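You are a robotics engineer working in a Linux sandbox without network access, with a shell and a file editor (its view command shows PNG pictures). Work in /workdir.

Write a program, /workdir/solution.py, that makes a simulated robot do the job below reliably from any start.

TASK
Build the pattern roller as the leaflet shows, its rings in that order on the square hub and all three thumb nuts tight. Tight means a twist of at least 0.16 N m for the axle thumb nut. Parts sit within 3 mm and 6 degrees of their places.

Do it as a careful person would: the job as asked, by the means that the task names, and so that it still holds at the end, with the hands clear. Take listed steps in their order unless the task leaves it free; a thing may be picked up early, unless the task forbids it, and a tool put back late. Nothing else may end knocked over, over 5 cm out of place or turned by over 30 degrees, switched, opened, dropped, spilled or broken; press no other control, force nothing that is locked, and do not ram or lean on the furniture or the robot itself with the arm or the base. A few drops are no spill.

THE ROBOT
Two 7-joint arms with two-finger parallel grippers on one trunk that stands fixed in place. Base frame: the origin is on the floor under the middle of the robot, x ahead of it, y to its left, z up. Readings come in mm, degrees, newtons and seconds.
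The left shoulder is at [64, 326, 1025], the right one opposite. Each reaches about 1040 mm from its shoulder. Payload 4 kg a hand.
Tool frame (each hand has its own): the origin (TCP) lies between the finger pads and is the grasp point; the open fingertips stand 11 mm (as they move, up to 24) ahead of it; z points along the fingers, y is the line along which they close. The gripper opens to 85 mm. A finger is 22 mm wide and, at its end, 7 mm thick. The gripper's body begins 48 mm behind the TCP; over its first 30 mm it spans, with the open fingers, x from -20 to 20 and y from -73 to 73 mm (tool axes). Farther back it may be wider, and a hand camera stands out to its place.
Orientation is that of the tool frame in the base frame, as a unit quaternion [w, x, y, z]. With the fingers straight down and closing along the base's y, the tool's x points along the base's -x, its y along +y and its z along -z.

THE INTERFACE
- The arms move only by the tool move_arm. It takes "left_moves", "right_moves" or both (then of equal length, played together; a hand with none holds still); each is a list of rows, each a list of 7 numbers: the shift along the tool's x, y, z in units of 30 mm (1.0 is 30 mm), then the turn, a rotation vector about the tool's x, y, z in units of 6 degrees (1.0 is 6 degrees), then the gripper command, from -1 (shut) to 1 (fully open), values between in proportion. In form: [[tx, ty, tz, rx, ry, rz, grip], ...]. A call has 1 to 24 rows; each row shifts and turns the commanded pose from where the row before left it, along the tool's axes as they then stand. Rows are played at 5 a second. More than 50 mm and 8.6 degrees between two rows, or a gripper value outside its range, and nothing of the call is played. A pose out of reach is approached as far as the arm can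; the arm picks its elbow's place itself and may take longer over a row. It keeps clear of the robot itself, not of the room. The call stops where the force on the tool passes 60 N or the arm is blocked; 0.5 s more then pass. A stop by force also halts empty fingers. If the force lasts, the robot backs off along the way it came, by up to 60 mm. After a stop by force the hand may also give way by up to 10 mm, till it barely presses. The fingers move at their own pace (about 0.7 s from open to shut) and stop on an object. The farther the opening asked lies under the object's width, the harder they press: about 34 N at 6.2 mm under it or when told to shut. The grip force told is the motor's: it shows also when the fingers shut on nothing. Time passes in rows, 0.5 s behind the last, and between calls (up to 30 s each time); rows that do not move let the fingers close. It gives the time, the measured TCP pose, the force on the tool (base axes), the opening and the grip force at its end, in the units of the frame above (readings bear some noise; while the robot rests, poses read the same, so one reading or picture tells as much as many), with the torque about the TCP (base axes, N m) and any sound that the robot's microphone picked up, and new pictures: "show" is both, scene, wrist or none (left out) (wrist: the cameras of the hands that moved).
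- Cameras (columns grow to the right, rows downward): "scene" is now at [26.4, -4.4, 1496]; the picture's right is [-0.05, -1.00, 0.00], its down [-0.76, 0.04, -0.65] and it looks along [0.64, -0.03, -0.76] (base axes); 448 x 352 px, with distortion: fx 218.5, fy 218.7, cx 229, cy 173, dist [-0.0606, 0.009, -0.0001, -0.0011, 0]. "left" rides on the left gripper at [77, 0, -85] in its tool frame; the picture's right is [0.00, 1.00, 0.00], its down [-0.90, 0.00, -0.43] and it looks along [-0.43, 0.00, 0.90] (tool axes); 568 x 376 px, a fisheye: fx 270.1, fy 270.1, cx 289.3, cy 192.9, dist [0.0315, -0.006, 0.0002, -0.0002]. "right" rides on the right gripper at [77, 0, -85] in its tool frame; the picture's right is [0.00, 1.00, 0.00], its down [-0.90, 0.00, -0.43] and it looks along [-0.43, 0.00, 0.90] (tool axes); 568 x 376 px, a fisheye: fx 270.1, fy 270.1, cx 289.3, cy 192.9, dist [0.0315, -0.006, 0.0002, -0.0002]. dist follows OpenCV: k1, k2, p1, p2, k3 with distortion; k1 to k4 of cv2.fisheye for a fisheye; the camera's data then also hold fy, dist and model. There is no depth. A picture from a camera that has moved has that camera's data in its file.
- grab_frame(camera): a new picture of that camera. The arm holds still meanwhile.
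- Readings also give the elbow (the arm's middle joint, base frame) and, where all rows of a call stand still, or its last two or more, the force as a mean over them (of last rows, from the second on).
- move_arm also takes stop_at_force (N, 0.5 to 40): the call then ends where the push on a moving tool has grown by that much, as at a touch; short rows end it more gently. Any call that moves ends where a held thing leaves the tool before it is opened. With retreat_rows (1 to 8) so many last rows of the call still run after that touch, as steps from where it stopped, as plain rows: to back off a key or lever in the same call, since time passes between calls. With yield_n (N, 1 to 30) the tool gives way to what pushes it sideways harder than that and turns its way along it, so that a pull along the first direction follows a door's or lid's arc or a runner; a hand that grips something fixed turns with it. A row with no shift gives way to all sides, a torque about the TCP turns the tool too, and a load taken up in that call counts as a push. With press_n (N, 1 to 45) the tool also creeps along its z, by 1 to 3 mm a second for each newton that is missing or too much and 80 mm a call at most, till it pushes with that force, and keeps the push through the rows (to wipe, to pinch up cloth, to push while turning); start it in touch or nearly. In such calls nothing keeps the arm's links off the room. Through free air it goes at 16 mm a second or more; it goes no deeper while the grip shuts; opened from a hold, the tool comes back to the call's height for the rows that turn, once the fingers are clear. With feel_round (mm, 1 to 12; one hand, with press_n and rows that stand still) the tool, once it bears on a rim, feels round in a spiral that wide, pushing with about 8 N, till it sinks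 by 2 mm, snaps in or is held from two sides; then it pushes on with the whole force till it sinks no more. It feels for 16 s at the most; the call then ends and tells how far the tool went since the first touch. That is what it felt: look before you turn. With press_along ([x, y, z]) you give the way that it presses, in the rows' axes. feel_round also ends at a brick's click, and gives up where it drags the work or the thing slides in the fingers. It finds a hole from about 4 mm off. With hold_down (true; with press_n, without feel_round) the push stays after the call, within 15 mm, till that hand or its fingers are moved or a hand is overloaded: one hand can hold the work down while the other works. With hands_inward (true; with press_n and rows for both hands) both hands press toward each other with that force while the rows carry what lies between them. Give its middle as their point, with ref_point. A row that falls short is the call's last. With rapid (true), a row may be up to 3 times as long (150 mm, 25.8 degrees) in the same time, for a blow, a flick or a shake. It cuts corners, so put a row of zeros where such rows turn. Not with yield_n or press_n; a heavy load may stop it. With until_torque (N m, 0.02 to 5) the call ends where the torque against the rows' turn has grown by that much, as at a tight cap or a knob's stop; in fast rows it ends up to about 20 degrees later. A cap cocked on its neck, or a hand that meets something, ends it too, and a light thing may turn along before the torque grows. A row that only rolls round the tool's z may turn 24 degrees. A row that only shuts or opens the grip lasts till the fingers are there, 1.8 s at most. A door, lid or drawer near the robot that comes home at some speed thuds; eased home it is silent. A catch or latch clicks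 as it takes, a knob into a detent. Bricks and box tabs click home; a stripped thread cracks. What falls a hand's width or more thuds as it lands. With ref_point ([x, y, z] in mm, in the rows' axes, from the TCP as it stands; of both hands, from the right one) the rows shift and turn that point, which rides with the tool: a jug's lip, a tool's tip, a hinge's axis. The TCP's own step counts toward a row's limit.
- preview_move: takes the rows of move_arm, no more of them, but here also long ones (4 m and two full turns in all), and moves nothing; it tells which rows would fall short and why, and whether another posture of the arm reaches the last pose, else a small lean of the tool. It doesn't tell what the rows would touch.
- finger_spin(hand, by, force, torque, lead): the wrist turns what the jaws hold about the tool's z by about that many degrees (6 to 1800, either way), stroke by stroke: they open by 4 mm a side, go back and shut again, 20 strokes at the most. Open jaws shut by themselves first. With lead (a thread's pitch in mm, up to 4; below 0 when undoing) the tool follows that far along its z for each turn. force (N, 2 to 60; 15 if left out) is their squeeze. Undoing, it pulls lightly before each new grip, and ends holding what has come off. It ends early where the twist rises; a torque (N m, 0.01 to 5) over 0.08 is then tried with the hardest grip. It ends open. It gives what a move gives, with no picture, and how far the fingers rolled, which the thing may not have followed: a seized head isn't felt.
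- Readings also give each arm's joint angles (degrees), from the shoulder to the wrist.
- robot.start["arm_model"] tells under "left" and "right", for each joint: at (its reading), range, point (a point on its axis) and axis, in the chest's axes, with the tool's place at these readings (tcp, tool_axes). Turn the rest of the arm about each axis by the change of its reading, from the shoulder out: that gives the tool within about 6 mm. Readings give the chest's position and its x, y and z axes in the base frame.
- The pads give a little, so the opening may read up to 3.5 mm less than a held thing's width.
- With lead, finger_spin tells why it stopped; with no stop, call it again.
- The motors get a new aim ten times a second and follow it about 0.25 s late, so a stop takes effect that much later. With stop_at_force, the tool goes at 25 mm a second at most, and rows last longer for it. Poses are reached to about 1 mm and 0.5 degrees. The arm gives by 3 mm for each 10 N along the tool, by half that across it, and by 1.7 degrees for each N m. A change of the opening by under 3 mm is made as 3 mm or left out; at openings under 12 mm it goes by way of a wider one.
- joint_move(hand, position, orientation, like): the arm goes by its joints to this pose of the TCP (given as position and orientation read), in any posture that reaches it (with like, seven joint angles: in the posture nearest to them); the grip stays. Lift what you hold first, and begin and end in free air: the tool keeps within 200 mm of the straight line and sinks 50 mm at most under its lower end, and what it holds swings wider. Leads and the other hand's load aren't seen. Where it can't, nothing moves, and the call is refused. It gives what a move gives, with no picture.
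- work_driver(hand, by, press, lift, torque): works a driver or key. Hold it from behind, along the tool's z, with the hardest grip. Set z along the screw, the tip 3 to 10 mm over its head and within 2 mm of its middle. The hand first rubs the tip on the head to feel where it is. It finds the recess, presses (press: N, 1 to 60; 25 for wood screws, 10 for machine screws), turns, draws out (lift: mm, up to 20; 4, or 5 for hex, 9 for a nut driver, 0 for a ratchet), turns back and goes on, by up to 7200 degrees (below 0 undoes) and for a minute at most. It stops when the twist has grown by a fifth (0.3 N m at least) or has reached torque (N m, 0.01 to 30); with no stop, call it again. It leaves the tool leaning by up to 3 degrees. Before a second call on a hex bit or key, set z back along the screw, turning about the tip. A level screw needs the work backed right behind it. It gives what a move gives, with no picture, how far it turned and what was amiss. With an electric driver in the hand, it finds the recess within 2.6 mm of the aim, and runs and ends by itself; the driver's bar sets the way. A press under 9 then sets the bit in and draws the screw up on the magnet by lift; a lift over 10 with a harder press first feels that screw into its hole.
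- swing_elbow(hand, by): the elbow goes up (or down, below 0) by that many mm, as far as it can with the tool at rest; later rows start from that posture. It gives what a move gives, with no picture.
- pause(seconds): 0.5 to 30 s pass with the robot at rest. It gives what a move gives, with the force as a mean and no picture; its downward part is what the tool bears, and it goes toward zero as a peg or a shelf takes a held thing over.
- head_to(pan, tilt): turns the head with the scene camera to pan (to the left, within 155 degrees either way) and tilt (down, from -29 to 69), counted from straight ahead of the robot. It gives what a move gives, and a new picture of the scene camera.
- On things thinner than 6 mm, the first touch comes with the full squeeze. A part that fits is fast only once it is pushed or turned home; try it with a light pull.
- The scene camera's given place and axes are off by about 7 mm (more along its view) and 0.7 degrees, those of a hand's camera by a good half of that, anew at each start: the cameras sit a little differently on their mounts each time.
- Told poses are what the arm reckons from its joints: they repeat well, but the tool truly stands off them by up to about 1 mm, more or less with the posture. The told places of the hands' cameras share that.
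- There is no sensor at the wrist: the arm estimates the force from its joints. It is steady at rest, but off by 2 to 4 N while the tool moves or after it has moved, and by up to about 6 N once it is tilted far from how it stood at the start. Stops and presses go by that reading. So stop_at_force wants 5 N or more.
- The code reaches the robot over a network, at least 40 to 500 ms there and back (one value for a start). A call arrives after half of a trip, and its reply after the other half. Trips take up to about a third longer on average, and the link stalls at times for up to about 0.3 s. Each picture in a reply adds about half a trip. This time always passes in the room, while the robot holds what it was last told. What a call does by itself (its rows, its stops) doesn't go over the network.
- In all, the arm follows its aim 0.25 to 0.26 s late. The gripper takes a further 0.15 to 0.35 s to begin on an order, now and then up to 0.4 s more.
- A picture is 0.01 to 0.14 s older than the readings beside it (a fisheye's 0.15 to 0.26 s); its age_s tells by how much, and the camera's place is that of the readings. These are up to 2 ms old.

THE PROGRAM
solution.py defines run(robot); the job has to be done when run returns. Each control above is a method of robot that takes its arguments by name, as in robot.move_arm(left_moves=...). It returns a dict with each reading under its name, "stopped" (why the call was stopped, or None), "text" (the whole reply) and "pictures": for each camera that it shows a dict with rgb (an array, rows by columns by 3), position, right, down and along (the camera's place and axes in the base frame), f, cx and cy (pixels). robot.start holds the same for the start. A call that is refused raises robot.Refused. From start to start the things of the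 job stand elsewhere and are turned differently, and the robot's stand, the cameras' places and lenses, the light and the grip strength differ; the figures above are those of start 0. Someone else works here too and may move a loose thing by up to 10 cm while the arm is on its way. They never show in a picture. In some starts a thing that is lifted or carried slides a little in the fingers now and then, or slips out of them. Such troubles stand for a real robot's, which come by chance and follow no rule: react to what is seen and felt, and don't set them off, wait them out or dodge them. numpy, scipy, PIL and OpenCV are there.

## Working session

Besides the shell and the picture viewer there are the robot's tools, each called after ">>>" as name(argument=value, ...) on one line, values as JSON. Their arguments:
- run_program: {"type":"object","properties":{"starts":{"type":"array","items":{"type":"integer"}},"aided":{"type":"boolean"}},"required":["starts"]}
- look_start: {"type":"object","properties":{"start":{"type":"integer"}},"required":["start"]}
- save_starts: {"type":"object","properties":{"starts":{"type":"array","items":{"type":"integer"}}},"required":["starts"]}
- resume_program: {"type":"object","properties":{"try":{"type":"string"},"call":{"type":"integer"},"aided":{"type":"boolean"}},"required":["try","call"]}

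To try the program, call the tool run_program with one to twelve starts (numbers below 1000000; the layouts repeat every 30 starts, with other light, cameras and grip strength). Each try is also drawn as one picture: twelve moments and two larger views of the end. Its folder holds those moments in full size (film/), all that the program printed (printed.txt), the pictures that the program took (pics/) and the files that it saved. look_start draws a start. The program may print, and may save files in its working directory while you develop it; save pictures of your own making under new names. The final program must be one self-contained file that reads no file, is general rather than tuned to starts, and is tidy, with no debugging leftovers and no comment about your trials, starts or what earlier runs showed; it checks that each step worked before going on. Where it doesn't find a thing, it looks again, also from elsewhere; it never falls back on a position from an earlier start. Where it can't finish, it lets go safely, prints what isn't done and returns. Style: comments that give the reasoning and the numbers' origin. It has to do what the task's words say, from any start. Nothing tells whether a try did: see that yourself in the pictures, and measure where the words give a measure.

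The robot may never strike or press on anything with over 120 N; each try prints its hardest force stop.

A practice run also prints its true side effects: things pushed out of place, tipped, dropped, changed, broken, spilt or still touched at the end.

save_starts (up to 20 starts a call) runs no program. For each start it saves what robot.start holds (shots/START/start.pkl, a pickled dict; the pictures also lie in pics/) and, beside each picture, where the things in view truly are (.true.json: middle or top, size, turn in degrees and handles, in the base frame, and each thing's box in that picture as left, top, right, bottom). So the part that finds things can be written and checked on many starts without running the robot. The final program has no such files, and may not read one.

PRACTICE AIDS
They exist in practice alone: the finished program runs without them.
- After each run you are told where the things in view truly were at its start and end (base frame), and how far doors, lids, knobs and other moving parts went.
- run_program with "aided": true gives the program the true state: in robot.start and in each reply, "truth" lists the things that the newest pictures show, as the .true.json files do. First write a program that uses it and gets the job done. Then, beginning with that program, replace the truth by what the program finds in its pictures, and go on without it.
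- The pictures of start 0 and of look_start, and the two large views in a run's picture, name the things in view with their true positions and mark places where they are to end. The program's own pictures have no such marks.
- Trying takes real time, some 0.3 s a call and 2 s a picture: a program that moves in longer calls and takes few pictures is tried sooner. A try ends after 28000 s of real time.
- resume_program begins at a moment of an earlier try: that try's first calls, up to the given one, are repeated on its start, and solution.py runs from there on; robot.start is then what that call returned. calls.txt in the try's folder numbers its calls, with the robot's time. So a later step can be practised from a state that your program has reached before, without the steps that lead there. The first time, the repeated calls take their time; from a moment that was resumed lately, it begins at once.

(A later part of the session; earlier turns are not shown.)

View /workdir/v/s.png

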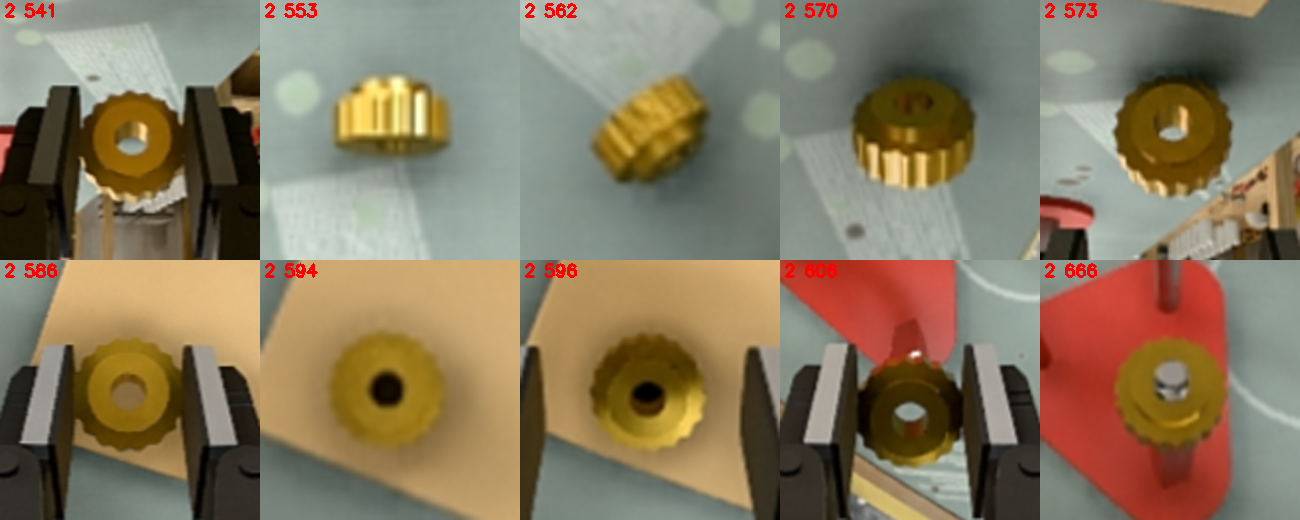

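```bash
cd /workdir && cat runs/02[6-9]_start*/notes.txt | grep -E "lower h1(1|2[0-2]).*/118.5" | sed 's/.*lower h//; s/\/118.5//' | awk '{printf "%s%s ", $1, /stopped/?"*":""}' | tr ' ' '\n' | sort -n | uniq -c | awk '{printf "%s:%s ",$2,$1}'; echo; for a in "14 255 266" "3 560 602" "18 95 112"; do set -- $a; echo == $1; awk -v a=$2 -v b=$3 '($1>=a-3&&$1<=b)||/refused/' runs/029_start$1/notes.txt | cut -c1-140; python3 rv.py 029_start$1 $2 $3 | cut -c1-200; done
```

```text
116.0:1 117.8*:1 117.9*:1 118.3:2 118.4:12 118.4*:1 118.5:16 118.5*:1 118.6:14 118.6*:5 118.7:28 118.7*:7 118.8:23 118.8*:2 118.9:9 118.9*:2 119.0:4 119.0*:1 119.1*:1 119.4*:1 121.6*:1 121.7*:1 122.1*:1 
== 14
254   lower h118.8/118.5 off[0. 0.] F[-1.4  3.6  1.2] 
259   frame s0.91 n1 [0.  0.4 0.2] 59.4
259   confirm 0.88 0.97 dz 1.9 yaw 0.0
259 STEP drop 1
259  plan nut right cost 9.1 at [ 541. -305.  761.] tilt 110 pick az22/l-47s14 put az45/l-26s15
refused 1 [-20.1  13.6 -24.  116.7  17.5  21.6 -16.5]
refused 0.5 [-20.1  13.6 -24.  116.7  17.5  21.6 -16.5]
refused 1 [-20.1  13.6 -24.  116.7  17.5  21.6 -16.5]
refused 0.25 [-20.1  13.6 -24.  116.7  17.5  21.6 -16.5]
refused 0.5 [-20.1  13.6 -24.  116.7  17.5  21.6 -16.5]
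refused 1 [-20.1  13.6 -24.  116.7  17.5  21.6 -16.5]
264 TROUBLE the right arm finds no way
255.7 move_arm right 1 [645.8  76.7 885.5] gap 38.7 0.0 F [-2.1  2.4  0.1] J [ 15  47 -29  84  34  20 -12] 
256.9 move_arm right 2 [646.1  76.3 905.7] gap 38.7 0.0 F [-1.7  2.6  0. ] J [ 14  46 -31  83  33  23 -11] 
258.6 move_arm right 5 [599.5  29.7 907.5] gap 38.7 0.2 F [-1.8  1.8 -0.9] J [ 10  39 -30  97  33  16 -12] 
264.4 move_arm right 10 [ 544.7 -329.2  968.9] gap 38.7 0.1 F [-0.1  2.2  1.2] J [-20  14 -24 117  18  22 -16] 
== 3
557   frame s0.88 n1 [-0.6  0.6 -0.6] 59.7
557   confirm 0.82 0.99 dz 0.4 yaw 0.0
557 STEP drop 2
557  plan nut right cost 0.6 at [ 520. -441.  755.] tilt 0 pick az-82/l35 put az15/l35
564   look nut s0.70 moved 0.4 0.0
567   look nut s0.87 moved 0.3 0.0
571   grip True gap 28.1 38.5N F[-2.  -1.   2.1] 
577   hand s0.24 [ 0.6  0.2 -0. ] [0.  0.5 0. ]
580   down [-0.2 -0.9  0.1] F[ 0.5 -0.7  2.9] 
583  plan nut right cost 0.2 at [ 595. -151.  747.] tilt 0 pick az59/l24 put az29/l24
587   look nut s0.92 moved 0.7 0.0
589   look nut s0.78 moved 0.1 0.0
593   grip True gap 27.5 39.1N F[ 0.4  0.  -0.3] 
refused 1 [  51.3   19.4   65.5  119.   132.3  -29.6 -134.3]
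refused 0.5 [  51.3   19.4   65.5  119.   132.3  -29.6 -134.3]
refused 1 [  51.3   19.4   65.5  119.   132.3  -29.6 -134.3]
refused 0.5 [  54.9   22.8   72.5  119.1  125.6  -33.3 -128. ]
refused 1 [  54.9   22.8   72.5  119.1  125.6  -33.3 -128. ]
refused 1 [  54.9   22.8   72.5  119.1  125.6  -33.3 -128. ]
refused 0.5 [  54.9   22.8   72.5  119.1  125.6  -33.3 -128. ]
refused 1 [  54.9   22.8   72.5  119.1  125.6  -33.3 -128. ]
refused 0.25 [  54.9   22.8   72.5  119.1  125.6  -33.3 -128. ]
refused 0.5 [  54.9   22.8   72.5  119.1  125.6  -33.3 -128. ]
refused 1 [  54.9   22.8   72.5  119.1  125.6  -33.3 -128. ]
601 TROUBLE the right arm finds no way
564.4 move_arm right 19 [ 513.3 -390.7  908.9] gap 38.1 0.0 F [-3.  -0.8  0.6] J [  39   35   36  103   20   50 -104] 
566.8 move_arm right 8 [ 519.8 -434.9  809.7] gap 38.1 0.1 F [-3.2 -1.2  0.3] J [  32   47   36  108   20   32 -106] 
569.2 move_arm right 4 [ 519.7 -434.7  775.7] gap 38.1 0.0 F [-2.  -1.2  1.9] J [  32   51   35  109   18   28 -107] 
570.7 move_arm right 1 [ 519.8 -434.6  775.9] gap 28.1 38.5 F [-2.  -1.   2.1] J [  32   51   35  109   18   28 -108] 
571.8 move_arm right 2 [ 520.1 -435.   793.5] gap 28.1 38.8 F [-1.  -0.4  1.2] J [  32   49   36  108   19   30 -106] 
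576.9 move_arm right 21 [ 588.8 -151.3  793.9] gap 28.1 38.6 F [-0.5 -2.  -1.1] J [ 50  48  44 121  54 -30 -71] 
580.0 move_arm right 6 [ 589.1 -152.2  768.1] gap 27.5 39.2 F [ 0.5 -0.7  2.9] J [ 50  52  43 120  51 -32 -70] 
581.7 move_arm right 1 [ 588.8 -151.8  766.7] gap 38.8 0.0 F [ 0.4 -1.6  0.5] J [ 50  52  44 120  51 -32 -70] 
582.8 move_arm right 2 [ 589.1 -151.6  786.9] gap 38.8 0.1 F [ 0.8 -0.4 -0.7] J [ 49  49  42 120  54 -29 -72] 
586.6 move_arm right 13 [ 571.5 -189.4  908.3] gap 38.8 0.1 F [ 0.8 -0.5 -1.7] J [ 29  33  37 101 127 -53 -86] 
589.2 move_arm right 9 [ 594.5 -152.3  802.9] gap 38.8 0.0 F [ 0.4 -0.6 -0.1] J [ 27  45  29 101 114 -42 -76] 
591.7 move_arm right 4 [ 594.6 -151.8  767.9] gap 38.8 0.0 F [ 0.5 -0.1 -0.4] J [ 25  48  26 101 109 -40 -71] 
593.0 move_arm right 1 [ 594.6 -151.7  768.3] gap 27.5 39.1 F [ 0.4  0.  -0.3] J [ 25  48  26 101 109 -40 -71] 
594.0 move_arm right 2 [ 595.1 -151.9  786.2] gap 27.5 38.9 F [ 0.1 -0.2 -1.4] J [ 26  47  28 101 111 -41 -74] 
596.5 move_arm right 4 [ 594.2 -151.7  908.8] gap 27.5 39.0 F [0.8 0.6 0.3] J [ 32  36  37  96 127 -53 -91] 
599.0 move_arm right 8 [ 545.8 -330.   968.8] gap 27.5 39.0 F [-0.5 -0.1 -1.8] J [  51   19   66  119  132  -30 -134] 
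600.6 joint_move right 0 [ 546.4 -330.4  967.7] gap 27.5 38.5 F [-1.  -0.3 -0.2] J [  55   23   72  119  126  -33 -128] 
== 18
99   look frame s0.84 moved 0.2 0.0
101   look frame s0.84 moved 0.2 0.1
105   grip True gap 12.2 39.6N F[-3.6 -0.8  0.4] 
111 TROUBLE the right arm fell short
98.8 move_arm right 15 [660.2 -33.2 909.9] gap 22.7 0.0 F [-2.8  0.5 -0.5] J [ -3  56 -47  61  20  60  51] 
100.9 move_arm right 6 [669.5  11.1 862.7] gap 22.7 0.1 F [-2.2  0.4  0.5] J [  3  61 -44  59  21  56  48] 
103.6 move_arm right 4 [668.2  10.4 828.7] gap 22.7 0.1 F [-2.5 -0.3 -0.2] J [  2  64 -45  60  24  52  47] 
105.0 move_arm right 1 [668.3  10.9 828.5] gap 12.2 39.6 F [-3.6 -0.8  0.4] J [  2  64 -45  60  24  53  47] 
106.0 move_arm right 2 [670.7  10.5 850.7] gap 13.4 0.2 F [-1.2  1.5 -1.4] J [  2  62 -46  59  24  54  47] 
111.4 move_arm right 23 [610.3  41.5 848.9] gap 12.2 39.9 F [ 0.2  2.5 -5.9] J [ 52  54  17  63  11  58 -78] 
```

```bash
cd /workdir && ls && wc -l src/*.py
```

```text
a.txt
b.txt
ba.py
ba2.py
ba3.py
brd.py
cal.py
chk.py
cols.py
cup.py
d.py
dev.py
dims.py
dims2.py
dims3.py
drift.py
e1.py
e10.py
e11.py
e12.py
e13.py
e14.py
e15.py
e16.py
e17.py
e18.py
e19.py
e2.py
e3.py
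e4.py
e5.py
e6.py
e7.py
e8.py
e9.py
ed.py
fnd.py
h2.py
handv.py
hard.py
leaf.py
lib.py
masks.py
mk.sh
mont.py
mos.py
mp.py
nd.py
nutm.py
nz.py
o1.txt
o2.txt
pads.py
pics
pl.py
res.py
runs
rv.py
sheet.py
shots
solution.py
src
src_bak1
src_bak2
src_bak3
src_bak4
start0
surv.py
tro.sh
up.py
v
zc.py
zoom.py
    12 src/00_head.py
   214 src/10_geom.py
    84 src/15_parts.py
    33 src/17_hand.py
   189 src/20_cam.py
   113 src/22_calib.py
    48 src/24_boards.py
   242 src/26_find.py
   198 src/30_arm.py
    83 src/32_bench.py
   158 src/34_grips.py
    40 src/36_steps.py
   281 src/40_job.py
   333 src/42_build.py
    88 src/base0.py
    37 src/dev_tail.py
    14 src/t1.py
     6 src/t10.py
    18 src/t11.py
     4 src/t12.py
    27 src/t13.py
    39 src/t2.py
    39 src/t3.py
    27 src/t4.py
    60 src/t5.py
    22 src/t6.py
    12 src/t7.py
    13 src/t8.py
     2 src/t9.py
    37 src/tb.py
    26 src/tn.py
    15 src/tr.py
  2514 total
```

```bash
cd /workdir && cat src/40_job.py
```

```text
# ---------------------------------------------------------------- handling the parts

def ahead_of(tool):
    """The level direction toward which the hand's camera side faces."""
    return unit(np.cross(EZ, tool[:3, 1]))


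def distance_between(a, b, kind):
    """How far two poses of a part are apart: at its middle (mm) and in their turn (degrees)."""
    turned = norm(turn_vector(a[:3, :3].T @ b[:3, :3])) if kind.fold else angle_between(a[:3, 2], b[:3, 2])
    return norm(apply(a, kind.shape.middle) - apply(b, kind.shape.middle)), turned


class Handler:
    """Looks for parts, takes them up and sets them down."""

    def __init__(self, robot):
        self.robot, self.bench = robot, Bench()
        self.arms = [Arm(robot, "left"), Arm(robot, "right")]

    def note(self, *words):
        print(f"{max(arm.reply['time_s'] for arm in self.arms):.0f}", *words)

    def use(self, arm):
        """Sends the other arm home before this one moves."""
        for other in self.arms:
            if other is not arm and norm(other.pose[:2, 3] - other.home[:2, 3]) > 40:
                other.park()

    def survey(self, arm, raised=0.0):
        self.use(arm)
        arm.opening, views = 85.0, []
        arm.park()
        for (x, y, z), azimuth, lean in SURVEY:
            arm.move(camera_at((x, y * arm.side, z + raised), azimuth * arm.side, lean), picture=True)
            views.append(arm.view())
        return views

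    def first_look(self, raised):
        """Calibrates both hand cameras on the table's stains, and finds all that stands on it."""
        bench, views = self.bench, []
        for arm in self.arms:
            arm.jump(arm.home)
        for arm in self.arms:
            arm.mount = np.eye(4)
            own = self.survey(arm, raised)
            arm.white = table_tint(own)
            for view in own:
                view.white = arm.white
            arm.mount = calibrate(own)
            views += own
        bench.boards = find_boards(views)
        bench.leaflet = find_leaflet(views, bench.boards)
        self.take_stock(views)
        # A part that wasn't seen might be run into.
        if len(bench.parts()) < sum(kind.count for kind in KINDS.values()):
            self.look_again(50 - raised)

    def look_again(self, raised, step=None):
        self.take_stock([view for arm in self.arms for view in self.survey(arm, raised)], step)

    def empty_hands(self):
        """Frees and lifts both hands. What is still held goes back where it came from."""
        for arm in self.arms:
            arm.move(arm.pose)
            if arm.load and arm.holds():
                self.bench.failed_grips.append(arm.load.pose @ inv(arm.in_hand))
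                self.set_down(arm, arm.load.pose, measure=False)
            elif arm.load or arm.squeeze > 1:
                arm.load = None
                arm.open_to(max(arm.held_gap, arm.gap) + PLAY)
            arm.rise()

    def take_stock(self, views, step=None):
        """Finds the frame and the loose parts anew; those that still lie where they did need no search.

        The part of the step under way may also have fallen onto its post, to its seat or to one of its gates.
        """
        bench, cells = self.bench, self.bench.cells
        places = [bench.frame.pose] if bench.frame else []
        frame = [judged(views, bench.built, place, bench.loose, bench.boards) for place in places]
        if not frame or frame[0].score < DOUBTFUL:
            spots = likely_cells(views, KINDS["frame"], cells)
            frame += [judged(views, bench.built, place, [], bench.boards) for _, place in
                      rough_places(views, bench.built, [0], spots, bench.boards)[:12]]
        frame = max(frame, key=by_score, default=None)
        # From afar, the edges between the parts on the frame are faint.
        if not frame or frame.score < (0.36 if bench.fitted else DOUBTFUL):
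            raise Trouble("the frame wasn't found")
        bench.frame = Part(KINDS["frame"], frame.pose)
        before, bench.loose = bench.loose, []
        for part in before:
            now = judged(views, part.kind, part.pose, bench.parts(), bench.boards, expected=True)
            if now.score > SURE and not any(now.overlaps(other) for other in bench.parts()):
                bench.loose.append(now)
        for kind in KINDS.values():
            missing = kind.count - sum(part.kind is kind for part in bench.parts())
            found = find_kind(views, kind, missing, cells, bench.boards, bench.parts()) if missing else []
            if missing and step and kind is step.kind:
                seats = [shift(z=height - step.seat) @ step.seats()[0] for height in (step.seat, *step.gates)]
                for seat in seats:
                    found.append(judged(views, kind, frame.pose @ seat, bench.parts(), [], (1, 1, 3, 2, 2, 10)))
                    # The post hides some of it, and a fit with so little freedom is seldom good by chance.
                    found[-1].score += 0.1
            for part in sorted(found, key=by_score, reverse=True):
                if missing and part.score > DOUBTFUL and not any(part.overlaps(other) for other in bench.loose):
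                    bench.loose.append(part)
                    missing -= 1
        for part in bench.loose:
            part.pose = at_rest(part, bench.boards)
        self.note("stock", f"{frame.score:.2f}", *[f"{p.kind.name[:3]}{p.score * 100:.0f}" for p in bench.loose])

    def check(self, part, plan):
        """Fits a part that rests to the last close pictures of it; tells whether the planned grip still suits it."""
        bench, before, views = self.bench, part.pose, part.views[-3:] + [plan.arm.view()]
        others = [other for other in bench.parts() if other is not part]
        now = judged(views, part.kind, before, others, bench.boards, (4, 4, 1.5, 6, 6, 6), expected=True)
        if now.score < SURE and part is not bench.frame:
            # From afar it may have been taken to lie in another way.
            cells = table_cells(bench.boards, part.middle, (10, 10), 2.0)
            now = max([now, *find_kind(views, part.kind, 1, cells, bench.boards, others)],
                      key=lambda found: found.score + 0.06 * (found is now))
        # Pictures from one side leave tilt and height in doubt, so these are kept unless they suit clearly worse.
        covers = covers_of(others, part.middle)
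        same = fit_pose(views, part.kind.shape, before, (4, 4, 0, 0, 0, 6 * bool(part.kind.fold)), covers,
                        (9, 6, 4, 3, 2, 2))
        now = max(now, Part(part.kind, same, score_of(views, part.kind, same, covers, True) + 0.1), key=by_score)
        now.score = min(score_of(seen, part.kind, now.pose, covers, True) for seen in (views, views[-1:]))
        self.note(f"  look {part.kind.name} s{now.score:.2f} moved %.1f %.1f" % distance_between(now.pose, before, part.kind))
        if now.score < 0.42:
            # If only the view was poor, the next try comes from another side.
            bench.failed_grips.append(plan.tool(part, bench.boards))
            raise Trouble(f"the {part.kind.name} is no longer where it was")
        part.pose, part.views = at_rest(now, bench.boards), views
        moved, turned = distance_between(part.pose, before, part.kind)
        room = clearance(plan.tool(part, bench.boards), plan.hold.width, bench.obstacles(part))
        return moved < 8 and turned < 10 and room > 0.3

    def take(self, part, plan):
        """Picks the part up as planned, unless a closer look shows that it lies otherwise; tells whether it did.

        It looks twice on the way down, because the part may have been moved meanwhile.
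        """
        arm, tool = plan.arm, plan.tool(part, self.bench.boards)
        self.note(f" plan {part.kind.name} {arm.name} cost {plan.cost:.1f} at {part.middle.round()} tilt {angle_between(part.pose[:3, 2], EZ):.0f} pick {desc(tool)} put {desc(plan.goal @ plan.ideal)}")
        self.use(arm)
        if np.abs(arm.joints[[4, 6]]).max() > 100:
            arm.park()
        arm.opening = plan.hold.width + PLAY
        above, up = at_height(tool, arm.level(tool, tool)), upward(tool)
        # The part shows between the fingers from within their plane. A hand that leans out stands back a little.
        aside = (above - tool)[2, 3] * (up / up[2] - EZ) - 45 * (tool[2, 0] > -0.1) * ahead_of(tool)
        arm.travel(shift(*aside) @ above, then=(above, tool, above), picture=True)
        if not self.check(part, plan):
            return False
        near = shift(*35 * up) @ plan.tool(part, self.bench.boards)
        arm.go(at_height(near, above[2, 3]), near, step=25, picture=True)
        if not self.check(part, plan):
            return False
        self.close_on(part, plan)
        return True

    def close_on(self, part, plan):
        arm, tool, width = plan.arm, plan.tool(part, self.bench.boards), plan.hold.width
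        arm.feel(*[shift(*z * upward(tool)) @ tool for z in (25, 5, 2.5, 0)], force=8)
        arrived = norm(arm.pose[:3, 3] - tool[:3, 3]) < 3
        if arrived:
            arm.load = part
            # The foam is squeezed by 8 mm only, with 2 N or so, and gets a second to yield.
            arm.open_to(width - 8 if arm.holds_foam else 0, rows=5 if arm.holds_foam else 1)
        self.note(f"  grip {arrived} gap {arm.gap} {arm.squeeze}N F{arm.force} {arm.reply['stopped'] or ''}")
        # The pads give, so the opening reads up to 3.5 mm under the width.
        if not (arrived and (arm.holds_foam or -5 < arm.gap - width < 2)):
            arm.load = None
            self.bench.failed_grips.append(tool)
            arm.open_to(width + PLAY)
            raise Trouble(f"the fingers didn't get round the {part.kind.name}")
        # Closing has centred the part between the pads; along them it is where it was.
        arm.held_gap = arm.gap
        arm.in_hand = shift(*(inv(arm.pose) @ tool)[:3, 3] * [1, 0, 1]) @ inv(tool) @ part.pose
        if part is not self.bench.frame:
            self.bench.loose.remove(part)
        arm.go(shift(z=18) @ arm.pose, step=4.5 if arm.holds_foam else 9, picture=arm.holds_foam)
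        if arm.holds_foam:
            self.measure_in_hand(arm, arm.view())

    def measure_in_hand(self, arm, view, covers=()):
        """Fits the held part's pose. Between the pads it can only slide, and turn about their normal or its own axis."""
        kind, place = arm.load.kind, arm.pose @ arm.in_hand
        arm.check_load()
        closing, twist = arm.pose[:3, 1], np.eye(4)
        if kind.name == "foam":
            kind, twist = squeezed_foam(min(55, round(arm.gap))), spin(heading(closing @ place[:3, :3]))
            place = place @ twist
        across = unit(np.cross(closing, place[:3, 2]))
        pads = arm.pose[:3, 3] + arm.pose[:3, 2] * 10
        axes = pose(pads, np.c_[across, closing, np.cross(across, closing)])
        spread = (2, 0.4, 2, 0.4, 3, 3 if kind.name in ("leaf", "flower", "spacer") else 0.4)
        # So near the camera, a fit reaches only 2 mm; hence the many starts. The least change is the likeliest.
        best = Part(kind, place, -1)
        for slid, tipped in product((0, 5, 10, 15, 20), (0, 10, -10, 20, -20)):
            for aside in (0, 2.5, -2.5):
                start = shift(*aside * across - slid * EZ) @ about(pads, turn(tipped * closing)) @ place
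                fitted = fit_pose([view], kind.shape, start, spread, covers, (8, 6, 4, 3, 2, 2), axes)
                change = sum(distance_between(fitted, place, kind))
                doubt = min(0.1, 0.02 * change) + 0.002 * change
                best = max(best, Part(kind, fitted, agreement([view], kind, fitted, covers)[0] - doubt), key=by_score)
            if best.score > 0.6:
                break
        change = inv(axes) @ best.pose @ inv(place) @ axes
        self.note(f"  hand s{best.score:.2f} {change[:3, 3]} {turn_vector(change[:3, :3])}")
        # A nut's scalloped rim, which mirrors the dark fingers, matches its round model but poorly.
        if best.score < (0.15 if kind.name == "nut" else 0.3):
            raise Trouble(f"the {kind.name} isn't seen in the fingers")
        arm.in_hand = inv(arm.pose) @ best.pose @ inv(twist)

    def let_go(self, arm):
        """Opens the fingers a little and lifts the hand straight off; gives the part at the pose where it was left."""
        part, width = arm.load, 55 if arm.holds_foam else arm.gap
        part.pose, part.views, arm.load = arm.pose @ arm.in_hand, [], None
        arm.open_to(width + PLAY)
        arm.go(shift(*20 * upward(arm.pose)) @ arm.pose, step=10)
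        return part

    def set_down(self, arm, goal, measure=True):
        tool = goal @ inv(arm.in_hand)
        arm.travel(shift(z=25) @ tool, then=(tool,), tops=self.bench.tops(arm.load), picture=measure)
        if measure:
            self.measure_in_hand(arm, arm.view())
        tool = goal @ inv(arm.in_hand)
        arm.feel(*[shift(z=z) @ tool for z in (20, 6, 4, 2, 0.5, -1)], force=7)
        self.note(f"  down {arm.pose[:3, 3] - tool[:3, 3]} F{arm.force} {arm.reply['stopped'] or ''}")
        if measure and not arm.holds_foam and arm.pose[2, 3] > tool[2, 3] + 5:
            self.bench.taken_ground.extend(apply(goal, arm.load.kind.shape.skin))
            raise Trouble(f"something lies where the {arm.load.kind.name} was to stand")
        part = self.let_go(arm)
        if part.kind.name == "bush":
            part.pose = toppled(part)
        part.pose = at_rest(part, self.bench.boards)
        if part is not self.bench.frame:
            self.bench.loose.append(part)

    def spare_places(self, part, like):
        """Goals within easy reach where a part can wait for a new grip, on its way to a pose like this one.

        It is stood up if that can be done. Else it is laid on its side so that it can be stood up from there.
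        """
        kind, goals = part.kind, []
        ends = [np.eye(3), turn(180 * EX)][:1 + kind.flips]
        attitudes = [like[:3, :3] @ end for end in ends]
        if kind.fold != 1:
            tilts = [tilt for tilt in kind.tilts if 80 < tilt < 120]
            if kind.name == "bush":
                # The hand can't lean as far as the bush must turn, so it is let go just past its tipping points.
                tilts += [30, 130] if like[2, 2] > 0 else [80]
            twist = heading(part.pose[2, :3])
            roll = turn(-(90 * round(twist / 90) if kind.name == "hub" else twist) * EZ)
            attitudes += [turn(-tilt * EY) @ roll for tilt in tilts]
        turns = [turn(yaw * EZ) @ R for R in attitudes for yaw in ALL_ROUND]
        grid = range(520, 760, 15), range(-420, 421, 15)
        for R, (places, costs) in zip(turns, self.bench.resting_places(part, turns, *grid, kind.shape.corners, 60)):
            middles = places[:, :3] @ np.r_[kind.shape.middle, 1]
            costs += (np.hypot(middles[:, 0] - 590, middles[:, 1] - 190 * np.sign(part.middle[1])) / 200) ** 2
            if abs(R[2, 2]) < 0.8:
                # To stand it up, the hand comes with its camera toward the part's top and leans back.
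                tools, strains = places.copy(), []
                for end in ends:
                    tools[:, :3, :3], tools[:, :3, 3] = leaning(heading(R @ end @ like[2, :3]), -30), middles
                    strains += [arm.strain(tools) for arm in self.arms]
                costs += 2 + 2 * (abs(part.pose[2, 2]) < 0.8) + np.min(strains, 0)
            elif kind.fold == 1:
                costs += (angle_between(R[:, 0], like[:3, 0]) / 60) ** 2
            goals += [(places[k], costs[k]) for k in np.argsort(costs)[:7:3] if np.isfinite(costs[k])]
        # A bush or a nut that stands on either end can be laid down toward any side.
        spins = range(0, 360, 30) if kind.name in ("bush", "nut") and abs(part.pose[2, 2]) > 0.9 else [0]
        # The pads are wider than a nut is high, so a leaning hand may have to let go of it 3 mm above the ground.
        gaps = (0, 3) if kind.name == "nut" else (0,)
        return [(shift(z=gap) @ place @ spin(angle), cost + gap / 3)
                for place, cost in goals for angle in spins for gap in gaps]
```

```bash
cd /workdir && cat src/42_build.py
```

```text
# ---------------------------------------------------------------- building

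# With its axles this far to the left of straight ahead, the frame turns its handle toward the right arm.
FRAME_HEADING = 60
# On the frame: the hand that steadies it lies low along the handle, 40 mm clear of the one that turns the nuts.
STEADYING = shift(-90, 0, 55) @ pose(R=leaning(0, 64)) @ shift(z=-6)
# Until the handle is on, the hand takes the square post instead, and leans just enough to clear the rings.
BY_THE_POST = shift(z=98) @ pose(R=leaning(0, 35)) @ shift(z=-10)
TRIES = 7
TWIST = 0.25
# Where to try next (mm) when a part has landed on a rim instead of going over it: two rings of six and twelve.
PECKS = np.vstack([[0, 0], circle(0.9, sides=6), circle(1.8, sides=12)])


def turning_grip(arm, frame, post, height):
    """The upright hand round a nut whose foot is at this height, the fingertips 2.5 mm short of that foot."""
    foot = apply(frame, [*post, height])
    return pose(foot + (2.5 + tip_ahead(27.4)) * EZ, leaning(heading(foot - arm.shoulder), 0))


class Builder(Handler):
    """Puts the parts on the frame and tightens the nuts."""

    def __init__(self, robot):
        super().__init__(robot)
        # Each nut needs three calls of finger_spin to run down, and one more to show that it is tight.
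        self.slack, self.spins_left = list(POSTS), 22

    def finishing_strain(self, frame):
        """How awkward it is to tighten the nuts with the frame at this pose."""
        left, right = self.arms
        return right.strain(frame @ STEADYING) + max(left.strain(turning_grip(left, frame, post, NUT_HOME))
                                                     for post in POSTS)

    def frame_places(self):
        """Goals for the frame between the boards: within both arms' reach, and well in from the table's edge."""
        bench = self.bench
        outline = np.vstack([SHAPES["frame"].corners, apply(spin(180), SHAPES["handle"].corners)])
        places, costs = next(bench.resting_places(bench.frame, [turn(FRAME_HEADING * EZ)], range(560, 720, 10),
                                                  bench.middle[1] + np.arange(-100, 101, 10), outline, 90))
        x, y = places[:, :2, 3].T
        costs += (np.maximum(0, bench.edge + 150 - x) / 70) ** 2 + (np.maximum(0, y - 20) / 60) ** 2
        costs += [self.finishing_strain(place) for place in places]
        if not np.isfinite(costs).any():
            raise Trouble("there is no free place for the frame")
        return [(places[k], costs[k] - costs.min()) for k in np.argsort(costs)[:5]]

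    def fetch(self, parts, goals, fitting):
        """Takes the handiest of these parts, by way of setting it down elsewhere if that is much easier."""
        def planned(part, places, fitting):
            plan = best_plan(self.bench, self.arms, part, places, fitting)
            # A nut's tilt doesn't show in the fingers, so one that leans is better laid on level ground first.
            if fitting and part.kind.name == "nut" and (part.pose[2, 2] < 0.97 or at_edge(part, self.bench.boards)):
                plan.cost += 10
            return plan

        part = min(parts, key=lambda part: (planned(part, goals, fitting).cost, part.middle[0]))
        for number in range(10):
            plan = direct = planned(part, goals, fitting)
            if direct.cost > 4:
                plan = min(direct, planned(part, self.spare_places(part, goals[0][0]), False),
                           key=lambda plan: plan.cost + max(4, 2 * number) * (plan is not direct))
            if not plan.arm:
                self.make_room(part)
                raise Trouble(f"there is no room to grip the {part.kind.name}")
            if self.take(part, plan):
                if plan is direct:
                    return plan
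                self.set_down(plan.arm, plan.goal)
        raise Trouble(f"no grip suits the {part.kind.name}")

    def place_frame(self):
        plan = self.fetch([self.bench.frame], self.frame_places(), False)
        self.set_down(plan.arm, plan.goal)

    def measure_frame(self, view, covers=()):
        """Fits the frame's pose. It stands loose, so a part that rubs on a post may drag it beyond one fit's reach."""
        bench, fits = self.bench, []
        covers = [*covers, *covers_of(bench.loose + bench.placed("handle", "nut"), bench.frame.middle)]
        for x, y, yaw in [(0, 0, 0), *product((-4, 4), (-4, 4), (-4, 4))]:
            start = shift(x, y) @ about(bench.frame.middle, turn(yaw * EZ)) @ bench.frame.pose
            place = fit_pose([view], bench.built.shape, start, (4, 4, 0.7, 0, 0, 4), covers, (9, 6, 4, 3, 2, 2))
            fits.append(Part(bench.built, place, score_of([view], bench.built, place, covers)))
            if fits[-1].score > 0.6:
                break
        best = max(fits, key=by_score)
        self.note(f"  frame s{best.score:.2f} n{len(fits)} {best.pose[:3, 3] - bench.frame.pose[:3, 3]} {heading(best.pose[:3, 0]):.1f}")
        if best.score < 0.4:
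            raise Trouble("the frame is no longer where it was")
        bench.frame.pose = best.pose

    def sight(self, arm, step, seat):
        """Looks at the held part and the frame in one picture, so that the camera's errors drop out of the aim.

        The part waits right over its post, where the camera looks through its bore and a slip does least harm.
        Only the foam, which would hide the frame from there, waits 60 mm short.
        """
        tool = self.bench.frame.pose @ seat @ inv(arm.in_hand)
        above = shift(z=THREAD_TOP + 12 - step.seat) @ tool
        waiting = shift(*-60 * (step.kind.name == "foam") * ahead_of(above)) @ above
        arm.travel(waiting, then=(above, tool, above), tops=self.bench.tops(None), picture=True)
        view = arm.view()
        self.measure_in_hand(arm, view)
        self.measure_frame(view, [(step.kind.shape, arm.pose @ arm.in_hand)])

    def confirm(self, arm, step, seat):
        """Looks at the part on its post from above and aside, where a wrong height shows as a shift."""
        bench = self.bench
        above = at_height(arm.pose, max(arm.pose[2, 3], arm.level(arm.pose, arm.pose)))
        arm.move(above, shift(*-65 * ahead_of(above)) @ above, picture=True)
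        view = arm.view()
        self.measure_frame(view, [(step.kind.shape, bench.frame.pose @ seat)])
        place, covers = bench.frame.pose @ seat, covers_of(bench.parts(), bench.frame.middle)
        fitted = fit_pose([view], step.kind.shape, place, (0.5, 0.5, 5, 0, 0, 3 * bool(step.kind.fold)), covers)
        (edges, colour), high = agreement([view], step.kind, fitted, covers), fitted[2, 3] - place[2, 3]
        self.note(f"  confirm {edges:.2f} {colour:.2f} dz {high:.1f} yaw {heading((fitted @ inv(place))[:3, 0]):.1f}")
        # In flat light the white bush shows little more than its outline and its colour.
        # A part can't sit too low: such a fit has taken its lower rim for the upper one.
        if edges < (0.25 if colour > 0.6 else 0.45) or high > 5:
            raise Trouble(f"the {step.kind.name} isn't seen at its seat")

    def lower(self, arm, step, seat):
        """Lowers the held part to its seat, pecking round where it lands on a rim; tells whether it got there."""
        def tool(height, offset):
            return shift(*offset, height - step.seat) @ self.bench.frame.pose @ seat @ inv(arm.in_hand)

        def height():
            return (arm.pose @ arm.in_hand - self.bench.frame.pose @ seat)[2, 3] + step.seat

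        nut = step.kind.name == "nut"
        if nut:
            # The picture leaves a nut's height in doubt, and it catches only 8 mm below the thread's tip. So it is
            # first touched on that tip, 4 mm aside, and moved along the line of sight by what that shows.
            arm.feel(*[tool(THREAD_TOP + z, 4 * arm.pose[:2, 1]) for z in np.arange(9, -8, -1.5)], force=7)
            ray = (arm.pose @ (arm.in_hand - CAMERA))[:3, 3]
            self.note(f"  probe h{height():.1f} F{arm.force}")
            arm.in_hand = inv(arm.pose) @ shift(*ray / ray[2] * (THREAD_TOP - height())) @ arm.pose @ arm.in_hand
            arm.move(shift(z=8) @ arm.pose)
        # The last stretch before the tip already goes down, so the joints' friction lags as it will from there on.
        arm.go(tool(THREAD_TOP + 6, (0, 0)), step=4)
        # Heights are known to 3 mm, and no rim that could hold a part up is within 8 mm of its seat.
        centre, peck, stuck, home = np.zeros(2), 0, np.inf, step.seat + 5
        while peck < len(PECKS):
            offset = centre + PECKS[peck]
            if peck:
                arm.move(shift(z=4) @ arm.pose, tool(stuck + 4, offset))
            # A stop takes hold a quarter of a second late: rows of 1.5 mm keep the push at a rim under 12 N.
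            marks = [z for z in np.arange(height() - 1.5, step.seat - 2.5, -1.5)
                     if min(abs(z - gate) for gate in (*step.gates, step.seat)) < 4.5]
            free = arm.feel(*[tool(z, offset) for z in marks + [step.seat - 2.5]], force=step.push + 5 * (peck > 6))
            self.note(f"  lower h{height():.1f}/{step.seat} off{offset} F{arm.force} {'' if free else arm.reply['stopped'][:16]}")
            arm.check_load()
            if arm.holds_foam or (home <= height() < stuck - 4 and not nut):
                # It may have slid in the fingers. Low on its post it can't be seen, and is taken not to have.
                with suppress(Trouble):
                    self.measure_in_hand(arm, arm.view(), [(self.bench.built.shape, self.bench.frame.pose)])
            if height() < home:
                return True
            if height() < stuck - 4:
                centre, peck, stuck = offset, 0, height()
            peck += 1
        return False

    def fit(self, step):
        bench = self.bench
        parts = [part for part in bench.loose if part.kind is step.kind]
        if not parts:
            raise Trouble(f"the {step.kind.name} wasn't found")
        goals = [(bench.frame.pose @ seat, 0.0) for seat in step.seats()]
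        # After a trouble, one may be found at its seat already.
        for part in parts:
            for seat, (place, _) in zip(step.seats(), goals):
                off = part.middle - apply(place, step.kind.shape.middle)
                if norm(off[:2]) < 3.5 and -9 < off[2] < 3.5 and distance_between(part.pose, place, step.kind)[1] < 10:
                    bench.loose.remove(part)
                    return bench.add(Part(step.kind, seat))
        # One that hangs on the post is in the way of any other.
        post = apply(bench.frame.pose, [*step.post, 0])
        plan = self.fetch([part for part in parts if norm((part.middle - post)[:2]) < 8] or parts, goals, True)
        arm, seat = plan.arm, inv(bench.frame.pose) @ plan.goal
        for _ in range(2):
            self.sight(arm, step, seat)
            if self.lower(arm, step, seat):
                self.let_go(arm)
                self.confirm(arm, step, seat)
                return bench.add(Part(step.kind, seat))
        raise Trouble(f"the {step.kind.name} doesn't go down its post")

    def attempt(self, action, step=None):
        """Does the action. After a trouble it looks over the whole table, from two heights in turn, and tries anew."""
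        for number in range(TRIES):
            raised = 50 * (number % 3 == 2)
            try:
                if number:
                    self.empty_hands()
                if not self.bench.frame:
                    self.first_look(raised)
                elif number:
                    self.look_again(raised, step)
                return action()
            except (Trouble, self.robot.Refused) as trouble:
                self.note("TROUBLE", trouble)
                if number == TRIES - 1:
                    raise

    def hold_frame(self):
        """Takes the frame with the right hand. Closing on the handle also sets that square, within its play."""
        arm, bench = self.arms[1], self.bench
        grip, width = (STEADYING, 29) if bench.placed("handle") else (BY_THE_POST, 11.6)
        self.use(arm)
        arm.opening, tool = width + 3 * PLAY, bench.frame.pose @ grip
        arm.travel(at_height(tool, arm.level(tool, tool)), then=(tool,), picture=True)
        self.measure_frame(arm.view())
        arm.go(shift(z=35) @ bench.frame.pose @ grip, step=25, picture=True)
        self.measure_frame(arm.view())
        tool = bench.frame.pose @ grip
        if arm.feel(shift(z=5) @ tool, tool, force=8):
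            arm.open_to(0)
        self.note(f" handle gap {arm.gap} F{arm.force} J{arm.joints}")
        if not -5 < arm.gap - width < 2:
            raise Trouble("the fingers didn't get hold of the frame")

    def free_frame(self):
        arm = self.arms[1]
        arm.open_to(arm.gap + 3 * PLAY)
        arm.go(at_height(arm.pose, arm.level(arm.pose, arm.pose)), picture=True)

    def make_room(self, part):
        """Slides the frame away from a part that has fallen too near it for any grip, if there is a free way."""
        arm, bench = self.arms[1], self.bench
        points, start = bench.obstacles(bench.frame), bench.frame.pose
        outline = np.vstack([built.skin for built in [bench.frame, *bench.placed(*KINDS)]])[:, :2] - part.middle[:2]

        def room(way):
            return bench.built.shape.distance(apply(inv(shift(*way) @ start), points)).min()

        def apart(way):
            return np.linalg.norm(outline + way, axis=1).min()

        least = min(room((0, 0)), 3)
        ways = [way for way in np.vstack([circle(30, sides=16), circle(60, sides=16)])
                if all(room(passed) >= least for passed in np.linspace(0.2 * way, way, 5))
                and start[0, 3] + way[0] > bench.edge + 50 and self.finishing_strain(shift(*way) @ start) < 6]
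        if ways and part is not bench.frame and apart((0, 0)) < 40 + part.kind.shape.radius:
            way = max(ways, key=apart)
            self.hold_frame()
            before = arm.pose
            # The frame drags with up to 6 N when it is fully built.
            arm.feel(shift(*way) @ before, force=15)
            bench.frame.pose = shift(*(arm.pose - before)[:2, 3]) @ bench.frame.pose
            self.note(f"  slid {way} {(arm.pose - before)[:3, 3]} F{arm.force} {arm.reply['stopped'] or ''}")
            self.free_frame()

    def misfit(self, view, part, covers):
        """Score, height (mm) and turn (degrees) by which a fitted part is off its place on the frame."""
        place, turns = self.bench.frame.pose @ part.pose, part.kind.fold > 0
        fits = [fit_pose([view], part.kind.shape, shift(z=z) @ place, (0.4, 0.4, 4, 0, 0, 3 * turns), covers, axes=place)
                for z in (0, 4, 8)]
        scores = [agreement([view], part.kind, fitted, covers)[0] for fitted in fits]
        change = fits[np.argmax(scores)] @ inv(place)
        self.note(f"  misfit {part.kind.name} s{max(scores):.2f} dz {change[2, 3]:.1f} yaw {heading(change[:3, 0]):.1f}")
        return max(scores), change[2, 3], heading(change[:3, 0])

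    def tighten(self, post):
        """Runs a nut down with the left hand, until it is seen on the plate and has twice withstood the twist."""
        arm, bench, nut = self.arms[0], self.bench, Part(KINDS["nut"], shift(*post, NUT_HOME))
        withstood = 0
        while self.spins_left:
            arm.opening, tool = 27.4 + PLAY, turning_grip(arm, bench.frame.pose, post, NUT_CAUGHT)
            arm.travel(shift(z=25) @ tool, then=(tool,), picture=True)
            view = arm.view()
            self.measure_frame(view)
            score, high, _ = self.misfit(view, nut, covers_of([bench.frame], bench.frame.middle))
            if score < 0.4:
                raise Trouble("a nut isn't seen on its post")
            # Seen from above, its height is known to 3 mm; one that jammed as it caught would be 7 mm too high.
            if withstood >= 2 and high < 4.5:
                return
            tool = turning_grip(arm, bench.frame.pose, post, NUT_HOME + max(high, 0))
            arm.feel(shift(z=16) @ tool, shift(z=5) @ tool, tool, force=8)
            self.spins_left -= 1
            arm.read(self.robot.finger_spin(hand=arm.name, by=1800, lead=PITCH, torque=TWIST))
            brief(arm, f"spin z{arm.pose[2, 3] - tool[2, 3]:.1f} R F{np.array(arm.reply['right_ft_force'])}")
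            withstood = withstood + 1 if "torque asked" in (arm.reply["stopped"] or "") else 0
        raise Trouble("a nut doesn't get tight")

    def tighten_nuts(self):
        """The frame is too light to stay put under a nut's twist, so the right hand holds it meanwhile."""
        self.arms[1].park()
        self.hold_frame()
        while self.slack:
            self.tighten(self.slack[-1])
            self.slack.pop()
        self.free_frame()

    def square_handle(self):
        """The twist has turned the frame within the handle's play of 5 degrees; this takes that back."""
        arm, bench = self.arms[1], self.bench
        handle = next(part for part in bench.fitted if part.kind.name == "handle")
        for _ in range(3):
            self.hold_frame()
            self.free_frame()
            view = arm.view()
            self.measure_frame(view)
            score, _, turned = self.misfit(view, handle, [(bench.built.shape, bench.frame.pose)])
            if score > 0.4 and abs(turned) < 3.5:
                return
        raise Trouble("the handle doesn't point straight away from the axles")

    def withdraw(self):
        """Leaves the hands empty and clear of the work, as far as they can still be moved."""
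        for action in (self.empty_hands, self.empty_hands, *[arm.park for arm in self.arms]):
            with suppress(Trouble, self.robot.Refused):
                action()


def run(robot):
    builder = Builder(robot)
    work = [("stand the frame where both arms reach it", builder.place_frame, None),
            *[(f"fit the {step}", partial(builder.fit, step), step) for step in STEPS],
            ("tighten the three nuts", builder.tighten_nuts, None),
            ("set the handle square", builder.square_handle, None)]
    try:
        while work:
            builder.note("STEP", work[0][0]); dump(builder, len(work))
            builder.attempt(*work[0][1:])
            work.pop(0)
        print("The roller is built and its three nuts are tight.")
    except (Trouble, robot.Refused) as trouble:
        print(f"Stopped: {trouble}. Not done:", "; ".join(name for name, _, _ in work))
    builder.withdraw()
```

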